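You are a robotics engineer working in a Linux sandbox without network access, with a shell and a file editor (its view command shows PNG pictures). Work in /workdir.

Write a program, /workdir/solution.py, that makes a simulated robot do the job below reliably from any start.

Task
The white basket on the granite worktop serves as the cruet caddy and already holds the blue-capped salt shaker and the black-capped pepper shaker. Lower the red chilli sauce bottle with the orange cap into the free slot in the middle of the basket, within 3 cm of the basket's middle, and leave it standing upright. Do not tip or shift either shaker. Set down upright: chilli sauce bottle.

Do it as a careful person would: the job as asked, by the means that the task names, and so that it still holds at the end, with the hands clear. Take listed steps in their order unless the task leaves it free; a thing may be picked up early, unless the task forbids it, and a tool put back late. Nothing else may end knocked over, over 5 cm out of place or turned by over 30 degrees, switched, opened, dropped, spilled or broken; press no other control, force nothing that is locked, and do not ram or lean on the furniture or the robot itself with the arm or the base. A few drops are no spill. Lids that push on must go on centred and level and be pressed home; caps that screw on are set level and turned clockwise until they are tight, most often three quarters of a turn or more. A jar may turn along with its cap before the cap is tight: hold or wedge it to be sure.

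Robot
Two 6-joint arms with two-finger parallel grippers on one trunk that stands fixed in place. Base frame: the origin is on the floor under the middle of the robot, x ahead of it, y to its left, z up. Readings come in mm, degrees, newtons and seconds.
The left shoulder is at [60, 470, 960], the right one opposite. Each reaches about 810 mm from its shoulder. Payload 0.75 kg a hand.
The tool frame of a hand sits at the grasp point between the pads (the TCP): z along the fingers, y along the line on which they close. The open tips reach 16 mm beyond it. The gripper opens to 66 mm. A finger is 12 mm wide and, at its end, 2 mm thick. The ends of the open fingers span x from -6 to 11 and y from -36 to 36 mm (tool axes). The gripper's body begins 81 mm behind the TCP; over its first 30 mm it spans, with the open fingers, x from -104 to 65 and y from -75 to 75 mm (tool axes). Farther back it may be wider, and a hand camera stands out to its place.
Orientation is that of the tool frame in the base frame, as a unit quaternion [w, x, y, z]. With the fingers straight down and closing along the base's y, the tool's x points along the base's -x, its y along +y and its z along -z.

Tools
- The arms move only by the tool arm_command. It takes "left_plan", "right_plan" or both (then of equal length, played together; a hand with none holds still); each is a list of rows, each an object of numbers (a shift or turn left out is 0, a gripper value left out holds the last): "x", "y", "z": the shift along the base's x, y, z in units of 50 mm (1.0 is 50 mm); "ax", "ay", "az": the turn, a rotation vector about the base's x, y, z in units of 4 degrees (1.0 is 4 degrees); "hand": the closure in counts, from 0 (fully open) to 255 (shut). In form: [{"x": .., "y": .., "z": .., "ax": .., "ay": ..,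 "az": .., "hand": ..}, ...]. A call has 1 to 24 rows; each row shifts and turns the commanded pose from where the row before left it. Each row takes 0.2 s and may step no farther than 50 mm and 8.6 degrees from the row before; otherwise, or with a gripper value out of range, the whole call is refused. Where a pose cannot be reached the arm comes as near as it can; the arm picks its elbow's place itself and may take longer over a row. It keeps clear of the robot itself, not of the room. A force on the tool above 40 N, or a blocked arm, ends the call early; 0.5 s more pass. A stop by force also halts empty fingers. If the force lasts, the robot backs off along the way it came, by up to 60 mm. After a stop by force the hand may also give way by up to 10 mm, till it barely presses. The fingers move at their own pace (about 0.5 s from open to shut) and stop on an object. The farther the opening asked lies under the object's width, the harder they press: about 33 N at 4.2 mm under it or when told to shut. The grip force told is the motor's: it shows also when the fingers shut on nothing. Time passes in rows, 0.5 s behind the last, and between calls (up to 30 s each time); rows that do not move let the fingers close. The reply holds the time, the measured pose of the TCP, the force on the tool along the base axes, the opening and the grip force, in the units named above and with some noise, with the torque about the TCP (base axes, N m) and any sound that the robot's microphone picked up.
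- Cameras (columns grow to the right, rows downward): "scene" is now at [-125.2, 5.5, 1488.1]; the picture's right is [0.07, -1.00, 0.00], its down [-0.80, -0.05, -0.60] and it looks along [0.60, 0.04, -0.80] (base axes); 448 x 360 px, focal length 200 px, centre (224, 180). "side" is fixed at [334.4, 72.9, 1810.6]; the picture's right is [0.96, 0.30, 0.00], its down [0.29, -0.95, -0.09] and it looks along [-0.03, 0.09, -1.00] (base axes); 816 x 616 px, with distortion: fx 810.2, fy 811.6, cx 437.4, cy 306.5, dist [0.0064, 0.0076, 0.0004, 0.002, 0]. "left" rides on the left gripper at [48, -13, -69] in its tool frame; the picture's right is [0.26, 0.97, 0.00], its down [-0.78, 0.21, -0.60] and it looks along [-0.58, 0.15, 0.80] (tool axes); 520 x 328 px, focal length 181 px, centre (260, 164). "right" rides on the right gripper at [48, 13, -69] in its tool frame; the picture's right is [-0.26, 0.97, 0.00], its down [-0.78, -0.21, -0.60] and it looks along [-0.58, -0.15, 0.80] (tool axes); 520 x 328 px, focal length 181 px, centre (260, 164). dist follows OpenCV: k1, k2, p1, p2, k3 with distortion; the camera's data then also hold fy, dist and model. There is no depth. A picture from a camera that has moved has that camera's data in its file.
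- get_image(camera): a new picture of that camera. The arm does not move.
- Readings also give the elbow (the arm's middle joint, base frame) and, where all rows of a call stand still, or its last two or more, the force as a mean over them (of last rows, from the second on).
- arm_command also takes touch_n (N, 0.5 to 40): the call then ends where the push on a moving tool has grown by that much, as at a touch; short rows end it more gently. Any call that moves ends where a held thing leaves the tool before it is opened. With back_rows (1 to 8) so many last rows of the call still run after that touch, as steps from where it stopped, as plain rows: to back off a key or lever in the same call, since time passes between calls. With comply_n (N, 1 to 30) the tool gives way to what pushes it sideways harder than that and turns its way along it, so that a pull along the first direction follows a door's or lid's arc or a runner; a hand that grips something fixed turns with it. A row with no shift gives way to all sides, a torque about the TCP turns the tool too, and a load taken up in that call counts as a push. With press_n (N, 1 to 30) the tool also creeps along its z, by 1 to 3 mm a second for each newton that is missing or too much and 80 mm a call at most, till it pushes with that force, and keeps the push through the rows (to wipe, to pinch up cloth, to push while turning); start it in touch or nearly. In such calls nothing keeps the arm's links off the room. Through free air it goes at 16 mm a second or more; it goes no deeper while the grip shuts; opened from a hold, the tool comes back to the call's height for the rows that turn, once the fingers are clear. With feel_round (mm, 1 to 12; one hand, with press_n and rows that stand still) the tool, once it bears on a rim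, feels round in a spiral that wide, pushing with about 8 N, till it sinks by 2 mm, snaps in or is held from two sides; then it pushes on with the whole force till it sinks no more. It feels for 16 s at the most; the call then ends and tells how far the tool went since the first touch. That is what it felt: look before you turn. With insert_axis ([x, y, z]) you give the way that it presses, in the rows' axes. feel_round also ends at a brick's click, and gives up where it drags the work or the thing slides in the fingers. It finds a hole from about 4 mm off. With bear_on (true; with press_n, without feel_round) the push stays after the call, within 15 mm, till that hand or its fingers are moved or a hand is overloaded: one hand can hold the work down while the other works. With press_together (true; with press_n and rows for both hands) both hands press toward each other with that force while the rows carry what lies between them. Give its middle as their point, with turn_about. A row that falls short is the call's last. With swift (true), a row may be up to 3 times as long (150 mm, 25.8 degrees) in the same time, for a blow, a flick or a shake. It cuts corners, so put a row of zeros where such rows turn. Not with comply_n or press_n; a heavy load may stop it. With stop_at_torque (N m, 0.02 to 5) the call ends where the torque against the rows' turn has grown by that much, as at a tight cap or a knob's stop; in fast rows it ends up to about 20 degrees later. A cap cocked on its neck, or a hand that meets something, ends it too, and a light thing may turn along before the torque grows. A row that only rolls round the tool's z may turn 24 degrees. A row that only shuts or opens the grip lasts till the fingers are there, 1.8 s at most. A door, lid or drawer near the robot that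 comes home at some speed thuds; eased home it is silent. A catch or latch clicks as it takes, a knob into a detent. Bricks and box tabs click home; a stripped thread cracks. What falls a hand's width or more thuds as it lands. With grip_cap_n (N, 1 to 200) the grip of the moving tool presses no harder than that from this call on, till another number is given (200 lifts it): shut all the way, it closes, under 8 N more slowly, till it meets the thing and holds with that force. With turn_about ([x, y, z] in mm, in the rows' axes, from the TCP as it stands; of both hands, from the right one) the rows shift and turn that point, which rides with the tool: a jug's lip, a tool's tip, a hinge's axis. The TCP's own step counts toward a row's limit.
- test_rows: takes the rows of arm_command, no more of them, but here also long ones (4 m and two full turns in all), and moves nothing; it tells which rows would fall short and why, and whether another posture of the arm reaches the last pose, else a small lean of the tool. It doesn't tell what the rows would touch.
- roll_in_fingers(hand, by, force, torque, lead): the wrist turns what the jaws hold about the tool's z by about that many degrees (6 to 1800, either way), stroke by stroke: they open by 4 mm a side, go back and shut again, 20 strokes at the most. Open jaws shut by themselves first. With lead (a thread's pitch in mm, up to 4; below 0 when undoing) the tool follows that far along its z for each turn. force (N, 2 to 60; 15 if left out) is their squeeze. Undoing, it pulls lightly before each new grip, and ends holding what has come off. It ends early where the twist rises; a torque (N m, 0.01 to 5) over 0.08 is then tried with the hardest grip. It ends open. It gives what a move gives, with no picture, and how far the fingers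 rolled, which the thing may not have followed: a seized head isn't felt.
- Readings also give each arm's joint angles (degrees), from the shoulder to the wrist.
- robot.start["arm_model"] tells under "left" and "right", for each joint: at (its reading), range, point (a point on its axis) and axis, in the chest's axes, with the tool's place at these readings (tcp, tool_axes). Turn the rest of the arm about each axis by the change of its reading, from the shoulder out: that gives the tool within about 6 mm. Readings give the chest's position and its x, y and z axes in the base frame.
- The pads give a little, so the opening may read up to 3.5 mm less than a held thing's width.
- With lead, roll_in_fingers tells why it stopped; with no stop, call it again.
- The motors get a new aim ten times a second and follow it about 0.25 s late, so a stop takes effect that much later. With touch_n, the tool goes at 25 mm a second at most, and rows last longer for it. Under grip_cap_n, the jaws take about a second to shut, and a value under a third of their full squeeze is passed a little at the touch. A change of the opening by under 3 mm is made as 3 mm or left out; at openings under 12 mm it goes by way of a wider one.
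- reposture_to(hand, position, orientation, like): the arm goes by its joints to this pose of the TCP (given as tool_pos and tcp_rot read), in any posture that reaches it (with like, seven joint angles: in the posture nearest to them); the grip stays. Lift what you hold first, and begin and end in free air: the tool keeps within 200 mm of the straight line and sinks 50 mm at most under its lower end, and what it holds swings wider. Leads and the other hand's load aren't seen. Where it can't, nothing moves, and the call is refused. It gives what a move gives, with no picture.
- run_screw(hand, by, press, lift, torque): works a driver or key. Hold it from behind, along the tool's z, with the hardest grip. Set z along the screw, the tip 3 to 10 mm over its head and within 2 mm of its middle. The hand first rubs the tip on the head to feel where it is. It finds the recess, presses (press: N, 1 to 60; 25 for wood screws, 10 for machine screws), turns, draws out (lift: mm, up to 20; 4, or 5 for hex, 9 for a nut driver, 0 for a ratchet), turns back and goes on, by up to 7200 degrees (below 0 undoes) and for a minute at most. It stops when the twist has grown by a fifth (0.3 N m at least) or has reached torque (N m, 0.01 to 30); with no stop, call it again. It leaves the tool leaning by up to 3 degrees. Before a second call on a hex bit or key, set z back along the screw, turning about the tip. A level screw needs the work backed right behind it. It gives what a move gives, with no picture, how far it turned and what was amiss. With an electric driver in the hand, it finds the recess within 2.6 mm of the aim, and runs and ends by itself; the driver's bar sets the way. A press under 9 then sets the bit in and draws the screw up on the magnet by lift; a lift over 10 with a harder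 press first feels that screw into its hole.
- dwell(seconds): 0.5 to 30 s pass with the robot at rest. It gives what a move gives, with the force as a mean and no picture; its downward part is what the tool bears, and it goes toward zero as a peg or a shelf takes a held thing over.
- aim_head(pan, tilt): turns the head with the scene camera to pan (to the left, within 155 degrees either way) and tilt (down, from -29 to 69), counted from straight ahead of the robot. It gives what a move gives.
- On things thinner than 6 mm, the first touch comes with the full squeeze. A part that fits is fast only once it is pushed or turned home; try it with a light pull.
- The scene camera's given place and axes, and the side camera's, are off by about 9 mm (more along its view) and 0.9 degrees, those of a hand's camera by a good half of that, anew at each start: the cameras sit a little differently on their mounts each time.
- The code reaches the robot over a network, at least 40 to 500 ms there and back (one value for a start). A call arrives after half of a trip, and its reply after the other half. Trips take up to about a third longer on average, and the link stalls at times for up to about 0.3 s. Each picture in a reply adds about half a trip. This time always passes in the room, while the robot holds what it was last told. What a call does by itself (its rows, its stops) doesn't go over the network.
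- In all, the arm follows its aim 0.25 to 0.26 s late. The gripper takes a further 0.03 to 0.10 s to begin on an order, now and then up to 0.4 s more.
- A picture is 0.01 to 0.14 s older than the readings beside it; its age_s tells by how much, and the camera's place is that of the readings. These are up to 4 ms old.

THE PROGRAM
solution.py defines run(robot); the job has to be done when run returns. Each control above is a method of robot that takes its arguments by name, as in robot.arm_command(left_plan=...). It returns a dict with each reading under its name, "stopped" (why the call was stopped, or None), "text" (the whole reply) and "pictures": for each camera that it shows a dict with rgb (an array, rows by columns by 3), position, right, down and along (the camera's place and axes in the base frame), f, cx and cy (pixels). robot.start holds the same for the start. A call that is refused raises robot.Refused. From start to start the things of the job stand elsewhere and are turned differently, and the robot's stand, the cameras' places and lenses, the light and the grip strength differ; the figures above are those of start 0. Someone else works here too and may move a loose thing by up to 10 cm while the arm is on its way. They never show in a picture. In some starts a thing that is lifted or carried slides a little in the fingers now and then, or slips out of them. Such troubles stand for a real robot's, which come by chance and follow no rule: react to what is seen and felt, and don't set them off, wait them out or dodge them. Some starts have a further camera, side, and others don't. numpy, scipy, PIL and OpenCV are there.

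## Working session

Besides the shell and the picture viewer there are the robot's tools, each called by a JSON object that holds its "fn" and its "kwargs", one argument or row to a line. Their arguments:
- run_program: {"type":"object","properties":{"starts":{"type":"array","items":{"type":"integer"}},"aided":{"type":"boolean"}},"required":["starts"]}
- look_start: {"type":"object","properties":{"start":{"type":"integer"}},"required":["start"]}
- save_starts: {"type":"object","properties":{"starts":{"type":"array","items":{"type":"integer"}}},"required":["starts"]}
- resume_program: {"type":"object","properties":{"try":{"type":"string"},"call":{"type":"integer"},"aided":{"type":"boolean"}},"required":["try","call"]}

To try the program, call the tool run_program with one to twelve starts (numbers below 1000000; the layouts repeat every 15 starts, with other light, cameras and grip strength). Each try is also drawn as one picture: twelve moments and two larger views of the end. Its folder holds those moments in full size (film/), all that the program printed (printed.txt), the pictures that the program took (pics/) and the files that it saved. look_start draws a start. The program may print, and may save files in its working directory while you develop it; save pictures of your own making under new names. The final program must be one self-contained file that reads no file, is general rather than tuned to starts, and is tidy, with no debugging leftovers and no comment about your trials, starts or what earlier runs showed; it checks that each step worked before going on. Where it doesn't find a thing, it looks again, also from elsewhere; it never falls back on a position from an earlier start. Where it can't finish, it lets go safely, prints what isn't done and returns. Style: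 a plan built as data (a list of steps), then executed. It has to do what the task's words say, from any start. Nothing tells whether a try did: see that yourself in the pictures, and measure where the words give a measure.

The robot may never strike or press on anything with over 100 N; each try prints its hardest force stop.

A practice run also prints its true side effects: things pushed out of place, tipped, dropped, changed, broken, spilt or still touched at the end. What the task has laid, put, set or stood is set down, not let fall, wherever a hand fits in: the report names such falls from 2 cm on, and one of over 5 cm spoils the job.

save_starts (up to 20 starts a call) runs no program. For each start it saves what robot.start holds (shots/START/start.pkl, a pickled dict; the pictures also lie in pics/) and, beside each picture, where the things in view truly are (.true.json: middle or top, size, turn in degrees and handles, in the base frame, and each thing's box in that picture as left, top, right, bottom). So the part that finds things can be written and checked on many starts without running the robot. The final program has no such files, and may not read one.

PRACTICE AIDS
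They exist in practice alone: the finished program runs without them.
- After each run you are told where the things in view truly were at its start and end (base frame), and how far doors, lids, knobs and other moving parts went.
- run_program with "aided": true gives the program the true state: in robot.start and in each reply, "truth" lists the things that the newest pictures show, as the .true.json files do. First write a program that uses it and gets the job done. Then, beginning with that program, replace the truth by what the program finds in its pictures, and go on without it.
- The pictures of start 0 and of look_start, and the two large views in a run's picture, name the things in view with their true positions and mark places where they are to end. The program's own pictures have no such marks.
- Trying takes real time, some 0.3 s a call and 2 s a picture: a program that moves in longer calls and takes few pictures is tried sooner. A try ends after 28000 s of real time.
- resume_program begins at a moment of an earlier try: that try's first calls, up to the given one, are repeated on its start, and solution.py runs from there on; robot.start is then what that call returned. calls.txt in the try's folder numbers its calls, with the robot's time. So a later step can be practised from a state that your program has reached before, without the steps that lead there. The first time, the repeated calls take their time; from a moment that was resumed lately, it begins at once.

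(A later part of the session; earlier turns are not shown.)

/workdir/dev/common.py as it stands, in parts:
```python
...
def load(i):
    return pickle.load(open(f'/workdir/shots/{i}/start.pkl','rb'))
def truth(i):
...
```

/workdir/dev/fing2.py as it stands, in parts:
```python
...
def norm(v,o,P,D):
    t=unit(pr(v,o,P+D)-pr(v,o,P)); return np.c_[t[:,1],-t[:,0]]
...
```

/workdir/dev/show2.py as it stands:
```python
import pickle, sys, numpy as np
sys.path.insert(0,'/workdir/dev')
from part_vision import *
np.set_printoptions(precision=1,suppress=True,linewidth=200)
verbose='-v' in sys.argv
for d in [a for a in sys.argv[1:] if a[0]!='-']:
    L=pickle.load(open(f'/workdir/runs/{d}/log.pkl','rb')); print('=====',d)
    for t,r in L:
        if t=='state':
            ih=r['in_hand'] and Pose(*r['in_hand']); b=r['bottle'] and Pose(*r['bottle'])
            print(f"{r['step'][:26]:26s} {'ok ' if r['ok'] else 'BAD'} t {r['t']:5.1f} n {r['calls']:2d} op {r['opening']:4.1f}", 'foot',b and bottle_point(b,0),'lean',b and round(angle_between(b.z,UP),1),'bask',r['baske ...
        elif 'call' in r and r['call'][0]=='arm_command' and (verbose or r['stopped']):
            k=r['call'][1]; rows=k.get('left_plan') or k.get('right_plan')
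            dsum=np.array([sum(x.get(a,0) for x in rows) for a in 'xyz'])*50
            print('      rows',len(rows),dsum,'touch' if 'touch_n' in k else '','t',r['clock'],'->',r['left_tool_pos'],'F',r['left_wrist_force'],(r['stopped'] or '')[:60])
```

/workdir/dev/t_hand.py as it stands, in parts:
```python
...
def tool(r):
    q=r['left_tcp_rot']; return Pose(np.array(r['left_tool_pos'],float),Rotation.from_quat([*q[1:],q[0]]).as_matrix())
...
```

{"fn": "run_program", "kwargs": {
  "starts": [104,105,106,107,108,109]
}}

```text
start 104: the program ran to its end; ended at 106 s after 70 calls; force stops 0; side effects: none; picture: runs/006_start104/film.png
truly, at the start (base frame, mm): chilli sauce bottle middle [336.0, 210.0, 964.0], turned -83.0 degrees; white basket top [528.0, 145.0, 884.0], turned -90.0 degrees; salt shaker middle [528.0, 220.0, 932.0], turned -90.0 degrees; pepper shaker middle [528.0, 70.0, 932.0], turned -90.0 degrees; lid middle [336.0, 210.0, 1043.0], turned -83.0 degrees; pepper flip cap middle [526.0, 70.0, 982.0], turned to -0.0 degrees (shut 0.0, open 125.0); salt flip cap middle [526.0, 220.0, 982.0], turned to -0.0 degrees (shut 0.0, open 125.0); white basket middle [528.0, 145.0, 925.0], turned -90.0 degrees
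truly, at the end (base frame, mm): chilli sauce bottle middle [528.0, 147.0, 968.0], turned -62.0 degrees; white basket top [528.0, 145.0, 884.0], turned -90.0 degrees; salt shaker middle [528.0, 220.0, 932.0], turned -90.0 degrees; pepper shaker middle [528.0, 70.0, 932.0], turned -90.0 degrees; yellow plate middle [480.0, -470.0, 895.0], turned -90.0 degrees; lemon reamer middle [480.0, -665.0, 915.0], turned -90.0 degrees; salt flip cap middle [526.0, 220.0, 982.0], turned to -0.0 degrees (shut 0.0, open 125.0); lid middle [528.0, 147.0, 1047.0], turned -62.0 degrees; tap spout middle [668.0, -289.0, 968.0], turned to 0.0 degrees (shut -25.0, open 20.0); steel scourer middle [375.0, -735.0, 896.0], turned -90.0 degrees; tap lever middle [740.0, -380.0, 997.0], turned to -0.0 degrees (shut 0.0, open 28.0); white basket middle [528.0, 145.0, 925.0], turned -90.0 degrees
truly, parts that move: pepper flip cap turns from 0 (shut) to 125 (open) degrees: -0 at the start, -0 to -0 on the way, -0 at the end; salt flip cap turns from 0 (shut) to 125 (open) degrees: -0 at the start, -0 to -0 on the way, -0 at the end; tap spout turns from -25 (shut) to 20 (open) degrees: 0 at the start, 0 to 0 on the way, 0 at the end; tap lever turns from 0 (shut) to 28 (open) degrees: -0 at the start, -0 to -0 on the way, -0 at the end
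Couldn't lift it: stopped in row 9 (left hand): the held thing left the tool; the commanded pose is now the measured one.
Couldn't lift it: stopped in row 8 (left hand): the held thing left the tool; the commanded pose is now the measured one.
The bottle stands upright between the shakers, 2 mm from the basket's middle.

start 105: the program ran to its end; ended at 116 s after 85 calls; force stops 0; side effects: chilli sauce bottle tipped; chilli sauce bottle was dropped, not set down; picture: runs/006_start105/film.png
truly, at the start (base frame, mm): chilli sauce bottle middle [303.0, 102.0, 964.0], turned 86.0 degrees; white basket top [546.0, 195.0, 884.0], turned -90.0 degrees; salt shaker middle [546.0, 270.0, 932.0], turned -90.0 degrees; pepper shaker middle [546.0, 120.0, 932.0], turned -90.0 degrees; yellow plate middle [480.0, -420.0, 895.0], turned -90.0 degrees; lemon reamer middle [480.0, -615.0, 915.0], turned -90.0 degrees; steel scourer middle [375.0, -685.0, 896.0], turned -90.0 degrees; lid middle [303.0, 102.0, 1043.0], turned 86.0 degrees; salt flip cap middle [544.0, 270.0, 982.0], turned to -0.0 degrees (shut 0.0, open 125.0); yellow cup middle [420.0, -795.0, 905.0], turned -90.0 degrees; plate stand middle [720.0, -520.0, 948.0], turned -90.0 degrees; patterned plate middle [754.0, -520.0, 1003.0], turned -90.0 degrees; tap spout middle [668.0, -239.0, 968.0], turned to 0.0 degrees (shut -25.0, open 20.0); pepper flip cap middle [544.0, 120.0, 982.0], turned to -0.0 degrees (shut 0.0, open 125.0); tap lever middle [740.0, -330.0, 997.0], turned to -0.0 degrees (shut 0.0, open 28.0); white basket middle [546.0, 195.0, 925.0], turned -90.0 degrees
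truly, at the end (base frame, mm): chilli sauce bottle middle [411.0, 129.0, 904.0], turned 98.0 degrees; white basket top [562.0, 197.0, 884.0], turned -86.0 degrees; salt shaker middle [555.0, 272.0, 932.0], turned -86.0 degrees; pepper shaker middle [558.0, 121.0, 932.0], turned -86.0 degrees; yellow plate middle [480.0, -420.0, 895.0], turned -90.0 degrees; lemon reamer middle [480.0, -615.0, 915.0], turned -90.0 degrees; steel scourer middle [375.0, -685.0, 896.0], turned -90.0 degrees; salt flip cap middle [553.0, 271.0, 982.0], turned to -0.0 degrees (shut 0.0, open 125.0); yellow cup middle [420.0, -795.0, 905.0], turned -90.0 degrees; plate stand middle [720.0, -520.0, 948.0], turned -90.0 degrees; patterned plate middle [754.0, -520.0, 1003.0], turned -90.0 degrees; tap spout middle [668.0, -239.0, 968.0], turned to 0.0 degrees (shut -25.0, open 20.0); tap lever middle [740.0, -330.0, 997.0], turned to -0.0 degrees (shut 0.0, open 28.0); lid middle [490.0, 141.0, 904.0], turned 98.0 degrees; white basket middle [562.0, 197.0, 925.0], turned -86.0 degrees; pepper flip cap middle [556.0, 120.0, 982.0], turned to -0.0 degrees (shut 0.0, open 125.0)
truly, parts that move: salt flip cap turns from 0 (shut) to 125 (open) degrees: -0 at the start, -0 to -0 on the way, -0 at the end; tap spout turns from -25 (shut) to 20 (open) degrees: 0 at the start, 0 to 0 on the way, 0 at the end; pepper flip cap turns from 0 (shut) to 125 (open) degrees: -0 at the start, -0 to -0 on the way, -0 at the end; tap lever turns from 0 (shut) to 28 (open) degrees: -0 at the start, -0 to -0 on the way, -0 at the end
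Couldn't lift it: stopped in row 8 (left hand): the held thing left the tool; the commanded pose is now the measured one.
Couldn't lift it: stopped in row 9 (left hand): the held thing left the tool; the commanded pose is now the measured one.
Couldn't look at the bottle: the bottle isn't where it was.
Couldn't look at the bottle: the bottle isn't where it was.
Couldn't look at the bottle: the bottle isn't where it was.
Couldn't look at the bottle: the bottle isn't where it was.
Couldn't look at the bottle: the bottle isn't where it was.
Couldn't look at the bottle: the bottle isn't where it was.
Not done: the bottle isn't known to stand upright in the middle of the basket.

start 106: the program ran to its end; ended at 196 s after 150 calls; force stops 6, the hardest at 40 N; side effects: none; picture: runs/006_start106/film.png
truly, at the start (base frame, mm): chilli sauce bottle middle [392.0, 198.0, 964.0], turned 59.0 degrees; white basket top [563.0, 145.0, 884.0], turned -90.0 degrees; salt shaker middle [563.0, 220.0, 932.0], turned -90.0 degrees; pepper shaker middle [563.0, 70.0, 932.0], turned -90.0 degrees; lid middle [392.0, 198.0, 1043.0], turned 59.0 degrees; yellow plate middle [530.0, -470.0, 895.0], turned -90.0 degrees; lemon reamer middle [530.0, -665.0, 915.0], turned -90.0 degrees; salt flip cap middle [561.0, 220.0, 982.0], turned to -0.0 degrees (shut 0.0, open 125.0); steel scourer middle [425.0, -735.0, 896.0], turned -90.0 degrees; white basket middle [563.0, 145.0, 925.0], turned -90.0 degrees; pepper flip cap middle [561.0, 70.0, 982.0], turned to -0.0 degrees (shut 0.0, open 125.0); tap spout middle [718.0, -289.0, 968.0], turned to 0.0 degrees (shut -25.0, open 20.0); yellow cup middle [470.0, -845.0, 905.0], turned -90.0 degrees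; tap lever middle [790.0, -380.0, 997.0], turned to -0.0 degrees (shut 0.0, open 28.0); plate stand middle [770.0, -570.0, 948.0], turned -90.0 degrees; patterned plate middle [804.0, -570.0, 1003.0], turned -90.0 degrees
truly, at the end (base frame, mm): chilli sauce bottle middle [560.0, 146.0, 968.0], turned 54.0 degrees; white basket top [563.0, 145.0, 884.0], turned -90.0 degrees; salt shaker middle [563.0, 220.0, 932.0], turned -90.0 degrees; pepper shaker middle [563.0, 70.0, 932.0], turned -90.0 degrees; yellow plate middle [530.0, -470.0, 895.0], turned -90.0 degrees; lemon reamer middle [530.0, -665.0, 915.0], turned -90.0 degrees; steel scourer middle [425.0, -735.0, 896.0], turned -90.0 degrees; tap spout middle [718.0, -289.0, 968.0], turned to 0.0 degrees (shut -25.0, open 20.0); salt flip cap middle [561.0, 220.0, 982.0], turned to -0.0 degrees (shut 0.0, open 125.0); lid middle [560.0, 146.0, 1047.0], turned 54.0 degrees; yellow cup middle [470.0, -845.0, 905.0], turned -90.0 degrees; tap lever middle [790.0, -380.0, 997.0], turned to -0.0 degrees (shut 0.0, open 28.0); plate stand middle [770.0, -570.0, 948.0], turned -90.0 degrees; patterned plate middle [804.0, -570.0, 1003.0], turned -90.0 degrees
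truly, parts that move: salt flip cap turns from 0 (shut) to 125 (open) degrees: -0 at the start, -0 to -0 on the way, -0 at the end; pepper flip cap turns from 0 (shut) to 125 (open) degrees: -0 at the start, -0 to -0 on the way, -0 at the end; tap spout turns from -25 (shut) to 20 (open) degrees: 0 at the start, 0 to 0 on the way, 0 at the end; tap lever turns from 0 (shut) to 28 (open) degrees: -0 at the start, -0 to -0 on the way, -0 at the end
Couldn't carry it over the slot: stopped in row 2 (left hand): the force on the tool passed its limit at 40 N (the readings are from after the stop); the commanded pose is now the measured one.
Couldn't put the bottle back: stopped in row 4 (left hand): the force on the tool passed its limit at 40 N (the readings are from after the stop); the commanded pose is now the measured one.
Couldn't clear the view: the bottle would fall.
Couldn't put the bottle back: stopped in row 3 (left hand): the force on the tool passed its limit at 40 N (the readings are from after the stop); the commanded pose is now the measured one.
Couldn't clear the view: the bottle would fall.
Couldn't carry it over the slot: stopped in row 2 (left hand): the force on the tool passed its limit at 40 N (the readings are from after the stop); the commanded pose is now the measured one.
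Couldn't lower it between the shakers: stopped in row 5 (left hand): the force on the tool passed its limit at 40 N (the readings are from after the stop); the commanded pose is now the measured one.
Couldn't put the bottle back: stopped in row 1 (left hand): the force on the tool passed its limit at 40 N (the readings are from after the stop); the commanded pose is now the measured one.
Couldn't clear the view: the bottle would fall.
The bottle stands upright between the shakers, 5 mm from the basket's middle.

start 107: the program ran to its end; ended at 66 s after 55 calls; force stops 0; side effects: none; picture: runs/006_start107/film.png
truly, at the start (base frame, mm): chilli sauce bottle middle [292.0, 188.0, 964.0], turned -12.0 degrees; white basket top [462.0, 195.0, 884.0], turned -90.0 degrees; salt shaker middle [462.0, 270.0, 932.0], turned -90.0 degrees; pepper shaker middle [462.0, 120.0, 932.0], turned -90.0 degrees; yellow plate middle [480.0, -420.0, 895.0], turned -90.0 degrees; lemon reamer middle [480.0, -615.0, 915.0], turned -90.0 degrees; steel scourer middle [375.0, -685.0, 896.0], turned -90.0 degrees; lid middle [292.0, 188.0, 1043.0], turned -12.0 degrees; salt flip cap middle [460.0, 270.0, 982.0], turned to -0.0 degrees (shut 0.0, open 125.0); white basket middle [462.0, 195.0, 925.0], turned -90.0 degrees; yellow cup middle [420.0, -795.0, 905.0], turned -90.0 degrees; plate stand middle [720.0, -520.0, 948.0], turned -90.0 degrees; patterned plate middle [754.0, -520.0, 1003.0], turned -90.0 degrees; tap spout middle [668.0, -239.0, 968.0], turned to 0.0 degrees (shut -25.0, open 20.0); tap lever middle [740.0, -330.0, 997.0], turned to -0.0 degrees (shut 0.0, open 28.0); pepper flip cap middle [460.0, 120.0, 982.0], turned to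 -0.0 degrees (shut 0.0, open 125.0)
truly, at the end (base frame, mm): chilli sauce bottle middle [464.0, 196.0, 968.0], turned -6.0 degrees; white basket top [462.0, 195.0, 884.0], turned -90.0 degrees; salt shaker middle [462.0, 270.0, 932.0], turned -90.0 degrees; pepper shaker middle [462.0, 120.0, 932.0], turned -90.0 degrees; yellow plate middle [480.0, -420.0, 895.0], turned -90.0 degrees; lemon reamer middle [480.0, -615.0, 915.0], turned -90.0 degrees; steel scourer middle [375.0, -685.0, 896.0], turned -90.0 degrees; salt flip cap middle [460.0, 270.0, 982.0], turned to -0.0 degrees (shut 0.0, open 125.0); lid middle [464.0, 196.0, 1047.0], turned -6.0 degrees; yellow cup middle [420.0, -795.0, 905.0], turned -90.0 degrees; plate stand middle [720.0, -520.0, 948.0], turned -90.0 degrees; patterned plate middle [754.0, -520.0, 1003.0], turned -90.0 degrees; tap spout middle [668.0, -239.0, 968.0], turned to 0.0 degrees (shut -25.0, open 20.0); tap lever middle [740.0, -330.0, 997.0], turned to -0.0 degrees (shut 0.0, open 28.0); white basket middle [462.0, 195.0, 925.0], turned -90.0 degrees; pepper flip cap middle [460.0, 120.0, 982.0], turned to -0.0 degrees (shut 0.0, open 125.0)
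truly, parts that move: salt flip cap turns from 0 (shut) to 125 (open) degrees: -0 at the start, -0 to -0 on the way, -0 at the end; tap spout turns from -25 (shut) to 20 (open) degrees: 0 at the start, 0 to 0 on the way, 0 at the end; tap lever turns from 0 (shut) to 28 (open) degrees: -0 at the start, -0 to -0 on the way, -0 at the end; pepper flip cap turns from 0 (shut) to 125 (open) degrees: -0 at the start, -0 to -0 on the way, -0 at the end
Couldn't lift it: stopped in row 8 (left hand): the held thing left the tool; the commanded pose is now the measured one.
The bottle stands upright between the shakers, 1 mm from the basket's middle.

start 108: the program ran to its end; ended at 71 s after 39 calls; force stops 0; side effects: none; picture: runs/006_start108/film.png
truly, at the start (base frame, mm): chilli sauce bottle middle [324.0, 211.0, 964.0], turned 78.0 degrees; white basket top [526.0, 145.0, 884.0], turned -90.0 degrees; salt shaker middle [526.0, 220.0, 932.0], turned -90.0 degrees; pepper shaker middle [526.0, 70.0, 932.0], turned -90.0 degrees; lid middle [324.0, 211.0, 1043.0], turned 78.0 degrees; pepper flip cap middle [524.0, 70.0, 982.0], turned to -0.0 degrees (shut 0.0, open 125.0); salt flip cap middle [524.0, 220.0, 982.0], turned to -0.0 degrees (shut 0.0, open 125.0); white basket middle [526.0, 145.0, 925.0], turned -90.0 degrees
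truly, at the end (base frame, mm): chilli sauce bottle middle [527.0, 148.0, 968.0], turned 86.0 degrees; white basket top [526.0, 145.0, 884.0], turned -90.0 degrees; salt shaker middle [526.0, 220.0, 932.0], turned -90.0 degrees; pepper shaker middle [526.0, 70.0, 932.0], turned -90.0 degrees; yellow plate middle [480.0, -470.0, 895.0], turned -90.0 degrees; salt flip cap middle [524.0, 220.0, 982.0], turned to -0.0 degrees (shut 0.0, open 125.0); lemon reamer middle [480.0, -665.0, 915.0], turned -90.0 degrees; lid middle [527.0, 148.0, 1047.0], turned 86.0 degrees; tap spout middle [668.0, -289.0, 968.0], turned to 0.0 degrees (shut -25.0, open 20.0); steel scourer middle [375.0, -735.0, 896.0], turned -90.0 degrees; tap lever middle [740.0, -380.0, 997.0], turned to -0.0 degrees (shut 0.0, open 28.0); white basket middle [526.0, 145.0, 925.0], turned -90.0 degrees; pepper flip cap middle [524.0, 70.0, 982.0], turned to -0.0 degrees (shut 0.0, open 125.0); lid middle [745.0, 445.0, 1102.0], turned -95.0 degrees
truly, parts that move: pepper flip cap turns from 0 (shut) to 125 (open) degrees: -0 at the start, -0 to -0 on the way, -0 at the end; salt flip cap turns from 0 (shut) to 125 (open) degrees: -0 at the start, -0 to -0 on the way, -0 at the end; tap spout turns from -25 (shut) to 20 (open) degrees: 0 at the start, 0 to 0 on the way, 0 at the end; tap lever turns from 0 (shut) to 28 (open) degrees: -0 at the start, -0 to -0 on the way, -0 at the end
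The bottle stands upright between the shakers, 2 mm from the basket's middle.

start 109: the program ran to its end; ended at 48 s after 43 calls; force stops 0; side effects: none; picture: runs/006_start109/film.png
truly, at the start (base frame, mm): chilli sauce bottle middle [393.0, 163.0, 964.0], turned -71.0 degrees; white basket top [541.0, 195.0, 884.0], turned -90.0 degrees; salt shaker middle [541.0, 270.0, 932.0], turned -90.0 degrees; pepper shaker middle [541.0, 120.0, 932.0], turned -90.0 degrees; yellow plate middle [480.0, -420.0, 895.0], turned -90.0 degrees; lemon reamer middle [480.0, -615.0, 915.0], turned -90.0 degrees; salt flip cap middle [539.0, 270.0, 982.0], turned to -0.0 degrees (shut 0.0, open 125.0); lid middle [393.0, 163.0, 1043.0], turned -71.0 degrees; steel scourer middle [375.0, -685.0, 896.0], turned -90.0 degrees; white basket middle [541.0, 195.0, 925.0], turned -90.0 degrees; pepper flip cap middle [539.0, 120.0, 982.0], turned to -0.0 degrees (shut 0.0, open 125.0); yellow cup middle [420.0, -795.0, 905.0], turned -90.0 degrees; plate stand middle [720.0, -520.0, 948.0], turned -90.0 degrees; patterned plate middle [754.0, -520.0, 1003.0], turned -90.0 degrees; tap spout middle [668.0, -239.0, 968.0], turned to 0.0 degrees (shut -25.0, open 20.0); lid middle [745.0, 495.0, 1102.0], turned -95.0 degrees
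truly, at the end (base frame, mm): chilli sauce bottle middle [539.0, 195.0, 968.0], turned -57.0 degrees; white basket top [541.0, 195.0, 884.0], turned -90.0 degrees; salt shaker middle [541.0, 270.0, 932.0], turned -90.0 degrees; pepper shaker middle [541.0, 120.0, 932.0], turned -90.0 degrees; yellow plate middle [480.0, -420.0, 895.0], turned -90.0 degrees; lemon reamer middle [480.0, -615.0, 915.0], turned -90.0 degrees; steel scourer middle [375.0, -685.0, 896.0], turned -90.0 degrees; salt flip cap middle [539.0, 270.0, 982.0], turned to -0.0 degrees (shut 0.0, open 125.0); lid middle [539.0, 195.0, 1047.0], turned -57.0 degrees; yellow cup middle [420.0, -795.0, 905.0], turned -90.0 degrees; plate stand middle [720.0, -520.0, 948.0], turned -90.0 degrees; patterned plate middle [754.0, -520.0, 1003.0], turned -90.0 degrees; tap spout middle [668.0, -239.0, 968.0], turned to 0.0 degrees (shut -25.0, open 20.0); tap lever middle [740.0, -330.0, 997.0], turned to -0.0 degrees (shut 0.0, open 28.0); white basket middle [541.0, 195.0, 925.0], turned -90.0 degrees; pepper flip cap middle [539.0, 120.0, 982.0], turned to -0.0 degrees (shut 0.0, open 125.0)
truly, parts that move: salt flip cap turns from 0 (shut) to 125 (open) degrees: -0 at the start, -0 to -0 on the way, -0 at the end; pepper flip cap turns from 0 (shut) to 125 (open) degrees: -0 at the start, -0 to -0 on the way, -0 at the end; tap spout turns from -25 (shut) to 20 (open) degrees: 0 at the start, 0 to 0 on the way, 0 at the end; tap lever turns from 0 (shut) to 28 (open) degrees: -0 at the start, -0 to -0 on the way, -0 at the end
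The bottle stands upright between the shakers, 3 mm from the basket's middle.
```

```bash
cd /workdir/dev; python show2.py -v 006_start106 | sed -n '8,50p' | cut -c1-165; python show2.py 006_start104 006_start105 006_start107| grep -E "==|grip it|lift it|left the|rows" | cut -c1-165
```

```text
      rows 9 [ 35.8 -41.9 -46.6]  t 10.8 -> [364.9, 227.1, 1051.8] F [-11.3, 7.0, -5.0] 
      rows 2 [2.6 1.6 7.4]  t 11.9 -> [367.2, 226.4, 1055.0] F [-5.7, 2.3, -6.0] 
come close to it           ok  t  11.9 n  3 op 66.0 foot [396.1 203.  880. ] lean 0.0 bask [566.9 167.9] inh None
      rows 6 [ 30.5 -24.7 -22. ]  t 14.2 -> [397.6, 205.9, 1037.0] F [-11.2, 8.4, -3.6] 
      rows 2 [ 0.1 -4.2 -4. ]  t 15.2 -> [399.6, 201.7, 1034.3] F [-8.3, 8.1, -0.4] 
put the fingers round its  ok  t  15.2 n  3 op 66.0 foot [395.5 202.9 880. ] lean 0.0 bask [566.9 167.9] inh None
      rows 3 [0 0 0]  t 17.3 -> [399.4, 200.4, 1034.7] F [-8.3, 6.7, 0.3] 
grip it                    ok  t  17.3 n  2 op 28.3 foot [393.3 203.3 879.8] lean 0.7 bask [566.2 152.1] inh [ 4.6  0.1 -3. ]
      rows 11 [ -1.9  -0.6 136.2]  t 20.5 -> [403.0, 196.1, 1155.5] F [-2.8, 3.9, -11.8] 
      rows 3 [-5.5  3.7 15.4]  t 21.8 -> [399.9, 197.3, 1166.8] F [2.9, -1.1, -10.2] 
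lift it                    ok  t  21.8 n  3 op 27.1 foot [ 396.7  199.6 1011.3] lean 1.4 bask [566.2 152.1] inh [ 6.7 -0.4 -4.1]
      rows 14 [173.  -48.9   4.6]  t 25.5 -> [567.6, 150.0, 1182.3] F [-29.5, 16.6, -23.4] 
      rows 2 [  5.3  -1.6 -10.9]  t 26.9 -> [574.2, 148.5, 1171.6] F [10.7, -6.9, 8.3] stopped in row 2 (left hand): the force on the tool passed i
carry it over the slot     BAD t  26.9 n  2 op 27.1 foot [ 396.7  199.6 1011.3] lean 1.4 bask [566.2 152.1] inh [ 6.7 -0.4 -4.1]
      rows 14 [-172.6   50.    -0.2]  t 28.5 -> [568.8, 149.4, 1149.8] F [-25.1, 14.8, -19.9] stopped in row 4 (left hand): the force on the tool passed i
put the bottle back        BAD t  28.5 n  2 op 27.1 foot [ 566.3  152.8 1016.3] lean 0.5 bask [566.2 152.1] inh [ 6.6 -0.3 -4.1]
clear the view             BAD t  28.5 n  0 op 27.1 foot [ 566.3  152.8 1016.3] lean 0.5 bask [566.2 152.1] inh [ 6.6 -0.3 -4.1]
      rows 3 [-6.7  3.9 21.6]  t 29.9 -> [571.8, 148.8, 1146.1] F [-17.4, 10.6, -14.9] stopped in row 3 (left hand): the force on the tool passed i
put the bottle back        BAD t  29.9 n  1 op 27.1 foot [ 566.3  152.8 1016.3] lean 0.5 bask [566.2 152.1] inh [ 6.6 -0.3 -4.1]
clear the view             BAD t  29.9 n  0 op 27.1 foot [ 566.3  152.8 1016.3] lean 0.5 bask [566.2 152.1] inh [ 6.6 -0.3 -4.1]
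      rows 3 [-5.9  3.5 25.3]  t 31.2 -> [572.2, 148.5, 1146.9] F [10.0, -6.3, -2.5] 
      rows 3 [-6.3  3.8 24.5]  t 32.5 -> [568.2, 149.3, 1169.6] F [-3.1, -0.2, -13.0] 
      rows 14 [-166.9   49.3    1.8]  t 36.4 -> [398.2, 202.3, 1194.6] F [14.0, -10.7, 8.2] 
      rows 3 [  3.1  -3.7 -23.2]  t 37.6 -> [397.3, 200.4, 1175.1] F [8.5, -5.1, 5.1] 
      rows 12 [  3.9  -1.8 -94.7]  t 41.0 -> [397.6, 199.4, 1083.1] F [8.5, -7.6, 5.3] 
      rows 9 [  2.1  -0.4 -30. ]  t 43.7 -> [399.8, 201.6, 1057.8] F [4.9, -1.1, 5.7] 
      rows 9 [  1.1  -2.9 -28.2]  t 46.5 -> [400.3, 198.5, 1035.7] F [2.6, -1.3, 9.0] 
      rows 3 [ 0.1  0.3 -6. ]  t 48.1 -> [402.2, 197.4, 1035.5] F [4.3, -1.8, 14.1] 
put the bottle back        ok  t  48.1 n 14 op 26.9 foot [399.1 200.8 879.6] lean 1.5 bask [566.2 152.1] inh [ 7.2 -0.6 -4.6]
      rows 3 [0 0 0]  t 50.0 -> [401.7, 198.6, 1029.9] F [1.3, 0.7, 3.7] 
let go                     ok  t  50.0 n  1 op 65.9 foot [399.1 200.8 879.6] lean 1.5 bask [566.2 152.1] inh None
      rows 9 [-58.7  46.6  70. ]  t 52.5 -> [344.8, 242.4, 1088.5] F [9.4, -6.6, -0.6] 
withdraw the hand          ok  t  52.5 n  1 op 65.9 foot [399.1 200.8 879.6] lean 1.5 bask [566.2 152.1] inh None
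      rows 3 [ 0.   0.  42.2]  t 53.8 -> [344.4, 243.2, 1127.7] F [-0.3, 1.7, -10.9] 
      rows 9 [-44.4 156.8  43. ]  t 56.2 -> [301.6, 401.0, 1178.9] F [5.5, -4.7, -0.3] 
clear the view             ok  t  56.2 n  2 op 65.9 foot [399.1 200.8 879.6] lean 1.5 bask [566.2 152.1] inh None
find the bottle and the ba ok  t  57.5 n  3 op 65.9 foot [397.2 216.9 880. ] lean 0.0 bask [566.7 167.7] inh None
      rows 9 [  33.4 -137.6  -77.5]  t 60.5 -> [331.5, 265.2, 1106.4] F [-0.9, 2.0, 6.5] 
look at the bottle         ok  t  60.5 n  2 op 65.9 foot [399.4 201.1 880. ] lean 0.0 bask [566.7 167.7] inh None
      rows 8 [ 35.1 -38.1 -46.9]  t 63.0 -> [362.8, 229.3, 1053.8] F [-12.1, 7.6, -4.8] 
      rows 2 [ 3.8 -2.2  5.7]  t 64.2 -> [367.0, 226.4, 1059.9] F [-9.6, 10.1, -6.0] 
come close to it           ok  t  64.2 n  3 op 65.9 foot [397.5 201.3 880. ] lean 0.0 bask [566.7 167.7] inh None
      rows 6 [ 32.2 -26.4 -26.8]  t 66.3 -> [399.0, 201.8, 1032.4] F [-11.5, 9.0, -4.3] 
===== 006_start104
grip it                    ok  t  22.9 n  2 op 27.0 foot [337.1 210.9 880.1] lean 1.0 bask [529.2 143.9] inh [ 6.  -0.1 -5.5]
      rows 11 [  1.8  -1.9 135.8]  t 26.4 -> [345.6, 203.7, 1150.7] F [-0.7, -0.3, 0.7] stopped in row 9 (left hand): the held thing left the tool; 
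lift it                    BAD t  26.4 n  1 op  0.0 foot [337.1 210.9 880.1] lean 1.0 bask [529.2 143.9] inh [ 6.  -0.1 -5.5]
grip it                    ok  t  47.6 n  2 op 28.8 foot [339.8 196.  880.2] lean 0.6 bask [529.2 144.1] inh [ 3.4  0.1 -3.3]
      rows 11 [  1.2  -1.2 135.7]  t 51.0 -> [345.5, 188.9, 1134.6] F [-0.3, -1.4, 2.7] stopped in row 8 (left hand): the held thing left the tool; 
lift it                    BAD t  51.0 n  1 op  0.0 foot [339.8 196.  880.2] lean 0.6 bask [529.2 144.1] inh [ 3.4  0.1 -3.3]
grip it                    ok  t  69.5 n  2 op 29.4 foot [340.4 186.2 880.2] lean 0.1 bask [529.3 143.7] inh [ 2.4  0.1 -2.3]
lift it                    ok  t  74.2 n  3 op 29.4 foot [ 342.6  186.4 1011.1] lean 0.7 bask [529.3 143.7] inh [ 2.4  0.1 -2.3]
===== 006_start105
grip it                    ok  t  20.6 n  2 op 32.2 foot [306.6  98.6 880.2] lean 1.3 bask [564.5 208.2] inh [-1.   0.7 -7. ]
      rows 11 [  2.   -2.8 135.7]  t 23.5 -> [308.3, 95.4, 1142.7] F [1.4, -0.8, 1.1] stopped in row 8 (left hand): the held thing left the tool; 
lift it                    BAD t  23.5 n  1 op  0.0 foot [306.6  98.6 880.2] lean 1.3 bask [564.5 208.2] inh [-1.   0.7 -7. ]
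grip it                    ok  t  41.2 n  2 op 27.0 foot [312.7 107.6 880.1] lean 1.3 bask [564.  207.3] inh [ 4.4  0.5 -6.7]
      rows 11 [  1.3  -3.  135.8]  t 44.4 -> [319.9, 98.6, 1154.1] F [-0.7, 1.6, -2.2] stopped in row 9 (left hand): the held thing left the tool; 
lift it                    BAD t  44.4 n  1 op  0.0 foot [312.7 107.6 880.1] lean 1.3 bask [564.  207.3] inh [ 4.4  0.5 -6.7]
===== 006_start107
grip it                    ok  t  18.4 n  2 op 31.9 foot [296.8 193.2 880.3] lean 0.7 bask [467.5 200. ] inh [-0.3 -0.  -4.2]
      rows 11 [  1.7  -0.4 135.7]  t 21.4 -> [298.5, 191.3, 1136.7] F [1.0, -2.3, 3.4] stopped in row 8 (left hand): the held thing left the tool; 
lift it                    BAD t  21.4 n  1 op  0.0 foot [296.8 193.2 880.3] lean 0.7 bask [467.5 200. ] inh [-0.3 -0.  -4.2]
grip it                    ok  t  36.5 n  2 op 29.3 foot [300.3 194.2 880.4] lean 0.7 bask [467.3 200.3] inh [ 1.5  0.1 -5.1]
lift it                    ok  t  40.6 n  3 op 29.3 foot [ 302.9  189.8 1011.1] lean 1.4 bask [467.3 200.3] inh [ 2.4  0.2 -5.4]
```

View /workdir/runs/006_start105/film.png

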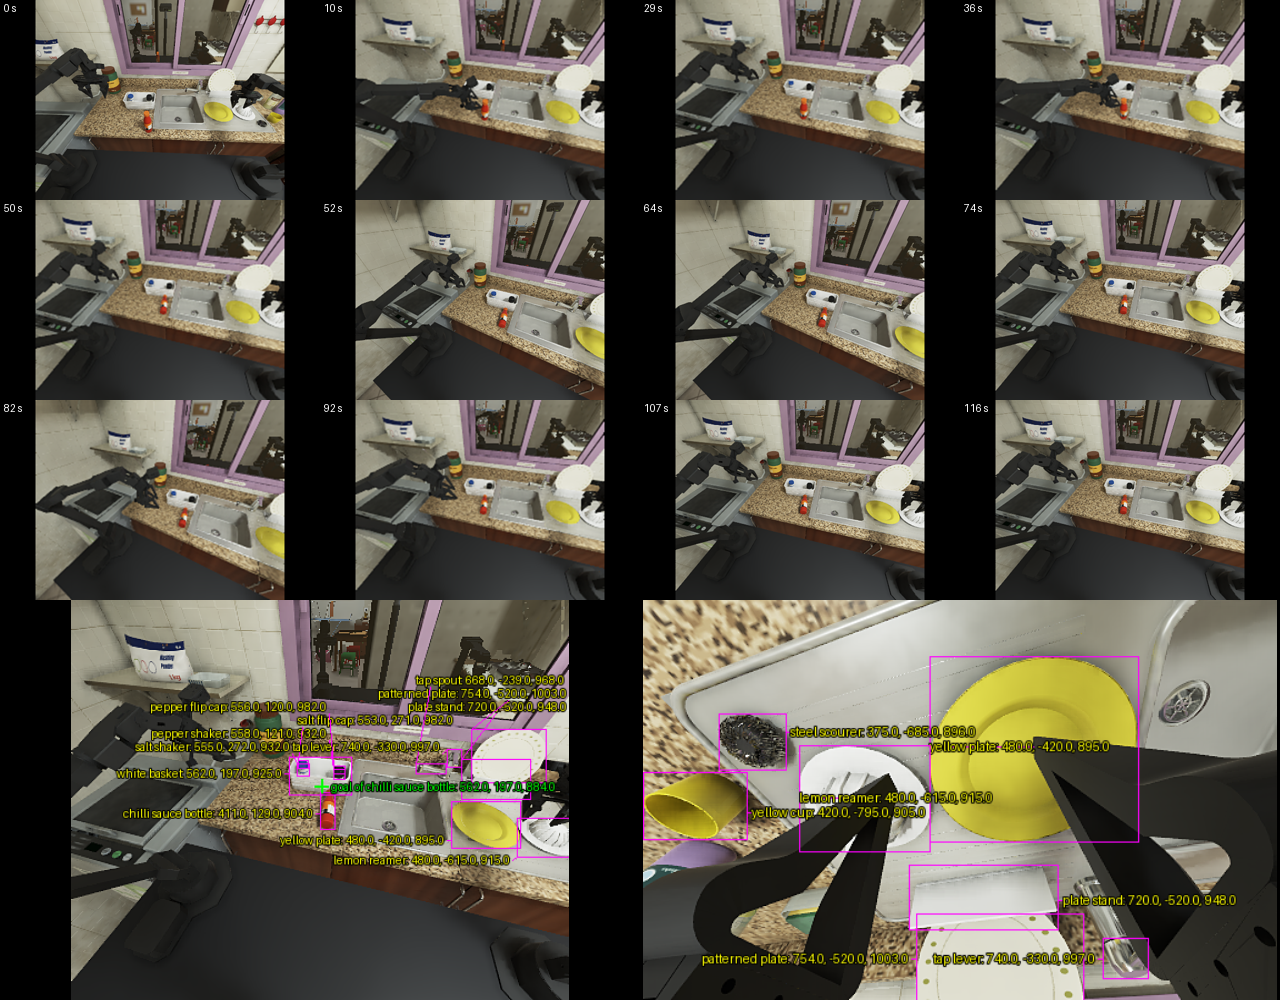

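```bash
cd /workdir/dev; python - <<'E'
from t_hand import *
import glob
m=load(0)['arm_model']['left']
print(m if not isinstance(m,dict) else {k:v for k,v in m.items() if k!='joints'})
for j in m['joints']: print(j)
R=[]
for d in sorted(glob.glob('/workdir/runs/00[56]*')):
    L=pickle.load(open(d+'/log.pkl','rb')); rows=[]
    for t,r in L:
        if 'call' in r and r['call'][0]=='arm_command':
            tl=tool(r); w=np.linalg.norm(tl.origin-200*tl.z-[60,470,960]); rows.append((w,np.linalg.norm(r['left_wrist_force']),r['left_joint angles'][3]))
    rows=np.array(rows)
    print(d[-12:],[f"{lo}:{rows[(rows[:,0]>lo)&(rows[:,0]<=lo+20),1].max(initial=0):.0f}" for lo in range(460,610,20)], 'min reach',rows[rows[:,0].argmin()].round(0))
for i in range(15):
    t=truth(i); b=np.array(t['chilli sauce bottle']['centre'][:2]); k=np.array(t['white basket']['centre'][:2]); print(i,b,k,round(np.linalg.norm(b-[60,470])),round(np.linalg.norm(k-[60,470])))
E
```

```text
{'at': [37.01, -7.49, 0.0, 86.46, -0.01, 101.55, 36.88], 'range': [[-175.0, 175.0], [-104.0, 70.0], [0.0, 0.0], [2.0, 178.0], [-175.0, 175.0], [-105.0, 126.0], [-175.0, 175.0]], 'point': [[60.0, 470.0, -48.0], [60.0, 470.0, 0.0], [60.0, 470.0, 0.0], [75.9, 458.0, 305.2], [232.7, 339.8, 343.5], [311.1, 280.8, 362.6], [310.3, 281.3, 257.9]], 'axis': [[0.0, 0.0, -1.0], [0.6019, 0.7986, 0.0], [0.0, 0.0, 0.0], [0.6019, 0.7986, 0.0], [-0.7838, 0.5908, -0.1913], [0.6019, 0.7986, 0.0002], [0.0072, -0.0056, 1.0]], 'slides': [False, False, False, False, False, False, False], 'tcp': [309.7, 281.9, 162.9], 'tool_axes': [[-1.0, 0.0014, 0.0064], [0.0015, 1.0, 0.0056], [-0.0064, 0.0056, -1.0]]}Traceback (most recent call last):
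  File "<stdin>", line 5, in <module>
KeyError: 'joints'
```

```bash
cd /workdir/dev; cat > t_force.py <<'E'
from t_hand import *
import glob
for d in sorted(glob.glob('/workdir/runs/'+sys.argv[1])):
    L=pickle.load(open(d+'/log.pkl','rb')); rows=[]
    for t,r in L:
        if 'call' in r and r['call'][0]=='arm_command':
            tl=tool(r); w=np.linalg.norm(tl.origin-200*tl.z-[60,470,960]); rows.append((w,np.linalg.norm(r['left_wrist_force']),r['left_joint angles'][3],r['left_joint angles'][1],r['left_joint angles'][5]))
    rows=np.array(rows)
    print(d[-12:],[f"{lo}:{rows[(rows[:,0]>lo)&(rows[:,0]<=lo+20),1].max(initial=0):.0f}" for lo in range(460,610,20)], 'min reach',rows[rows[:,0].argmin()].round(0),'min|q6|',np.abs(rows[:,4]).min())
E
python t_force.py '00[56]*'; python - <<'E'
import sys; sys.path.insert(0,'/workdir/dev')
from common import *
for i in range(15):
    t=truth(i); b=np.array(t['chilli sauce bottle']['centre'][:2]); k=np.array(t['white basket']['centre'][:2]); print(i,b,k,round(np.linalg.norm(b-[60,470])),round(np.linalg.norm(k-[60,470])))
E
```

```text
005_start100 ['460:0', '480:0', '500:18', '520:25', '540:0', '560:0', '580:0', '600:0'] min reach [338.   6. 123. -22.  35.] min|q6| 26.8
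005_start101 ['460:16', '480:3', '500:18', '520:0', '540:20', '560:30', '580:0', '600:0'] min reach [371.  12. 116. -45.  65.] min|q6| 18.9
005_start102 ['460:16', '480:0', '500:0', '520:27', '540:22', '560:0', '580:0', '600:0'] min reach [264.   5. 140. -38.  33.] min|q6| 32.0
005_start103 ['460:13', '480:19', '500:22', '520:23', '540:0', '560:0', '580:0', '600:0'] min reach [372.  11. 116. -45.  65.] min|q6| 24.3
006_start104 ['460:15', '480:18', '500:14', '520:0', '540:0', '560:26', '580:0', '600:0'] min reach [296.  12. 133. -31.  30.] min|q6| 28.7
006_start105 ['460:3', '480:0', '500:0', '520:0', '540:0', '560:0', '580:0', '600:0'] min reach [336.   6. 124. -19.  28.] min|q6| 28.0
006_start106 ['460:21', '480:21', '500:19', '520:29', '540:31', '560:0', '580:41', '600:37'] min reach [344.  10. 122. -32.  44.] min|q6| 27.0
006_start107 ['460:7', '480:0', '500:22', '520:0', '540:0', '560:0', '580:0', '600:0'] min reach [296.   7. 133. -33.  37.] min|q6| 30.7
006_start108 ['460:0', '480:17', '500:26', '520:27', '540:0', '560:0', '580:36', '600:0'] min reach [314.   6. 129. -31.  38.] min|q6| 28.3
006_start109 ['460:16', '480:20', '500:22', '520:0', '540:0', '560:27', '580:0', '600:0'] min reach [369.  11. 116. -45.  65.] min|q6| 34.2
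0 [303. 102.] [546. 195.] 441 558
1 [392. 198.] [563. 145.] 429 599
2 [292. 188.] [462. 195.] 365 487
3 [324. 211.] [526. 145.] 370 568
4 [393. 163.] [541. 195.] 453 554
5 [333. 118.] [478. 195.] 445 500
6 [387. 119.] [552. 195.] 480 564
7 [346. 204.] [505. 145.] 391 551
8 [408. 134.] [542. 195.] 484 555
9 [416. 157.] [548. 195.] 474 560
10 [357. 185.] [501. 145.] 412 548
11 [495.  64.] [639. 221.] 595 630
12 [292. 236.] [539. 245.] 330 529
13 [385. 124.] [496. 195.] 475 515
14 [336. 210.] [528. 145.] 379 570
```

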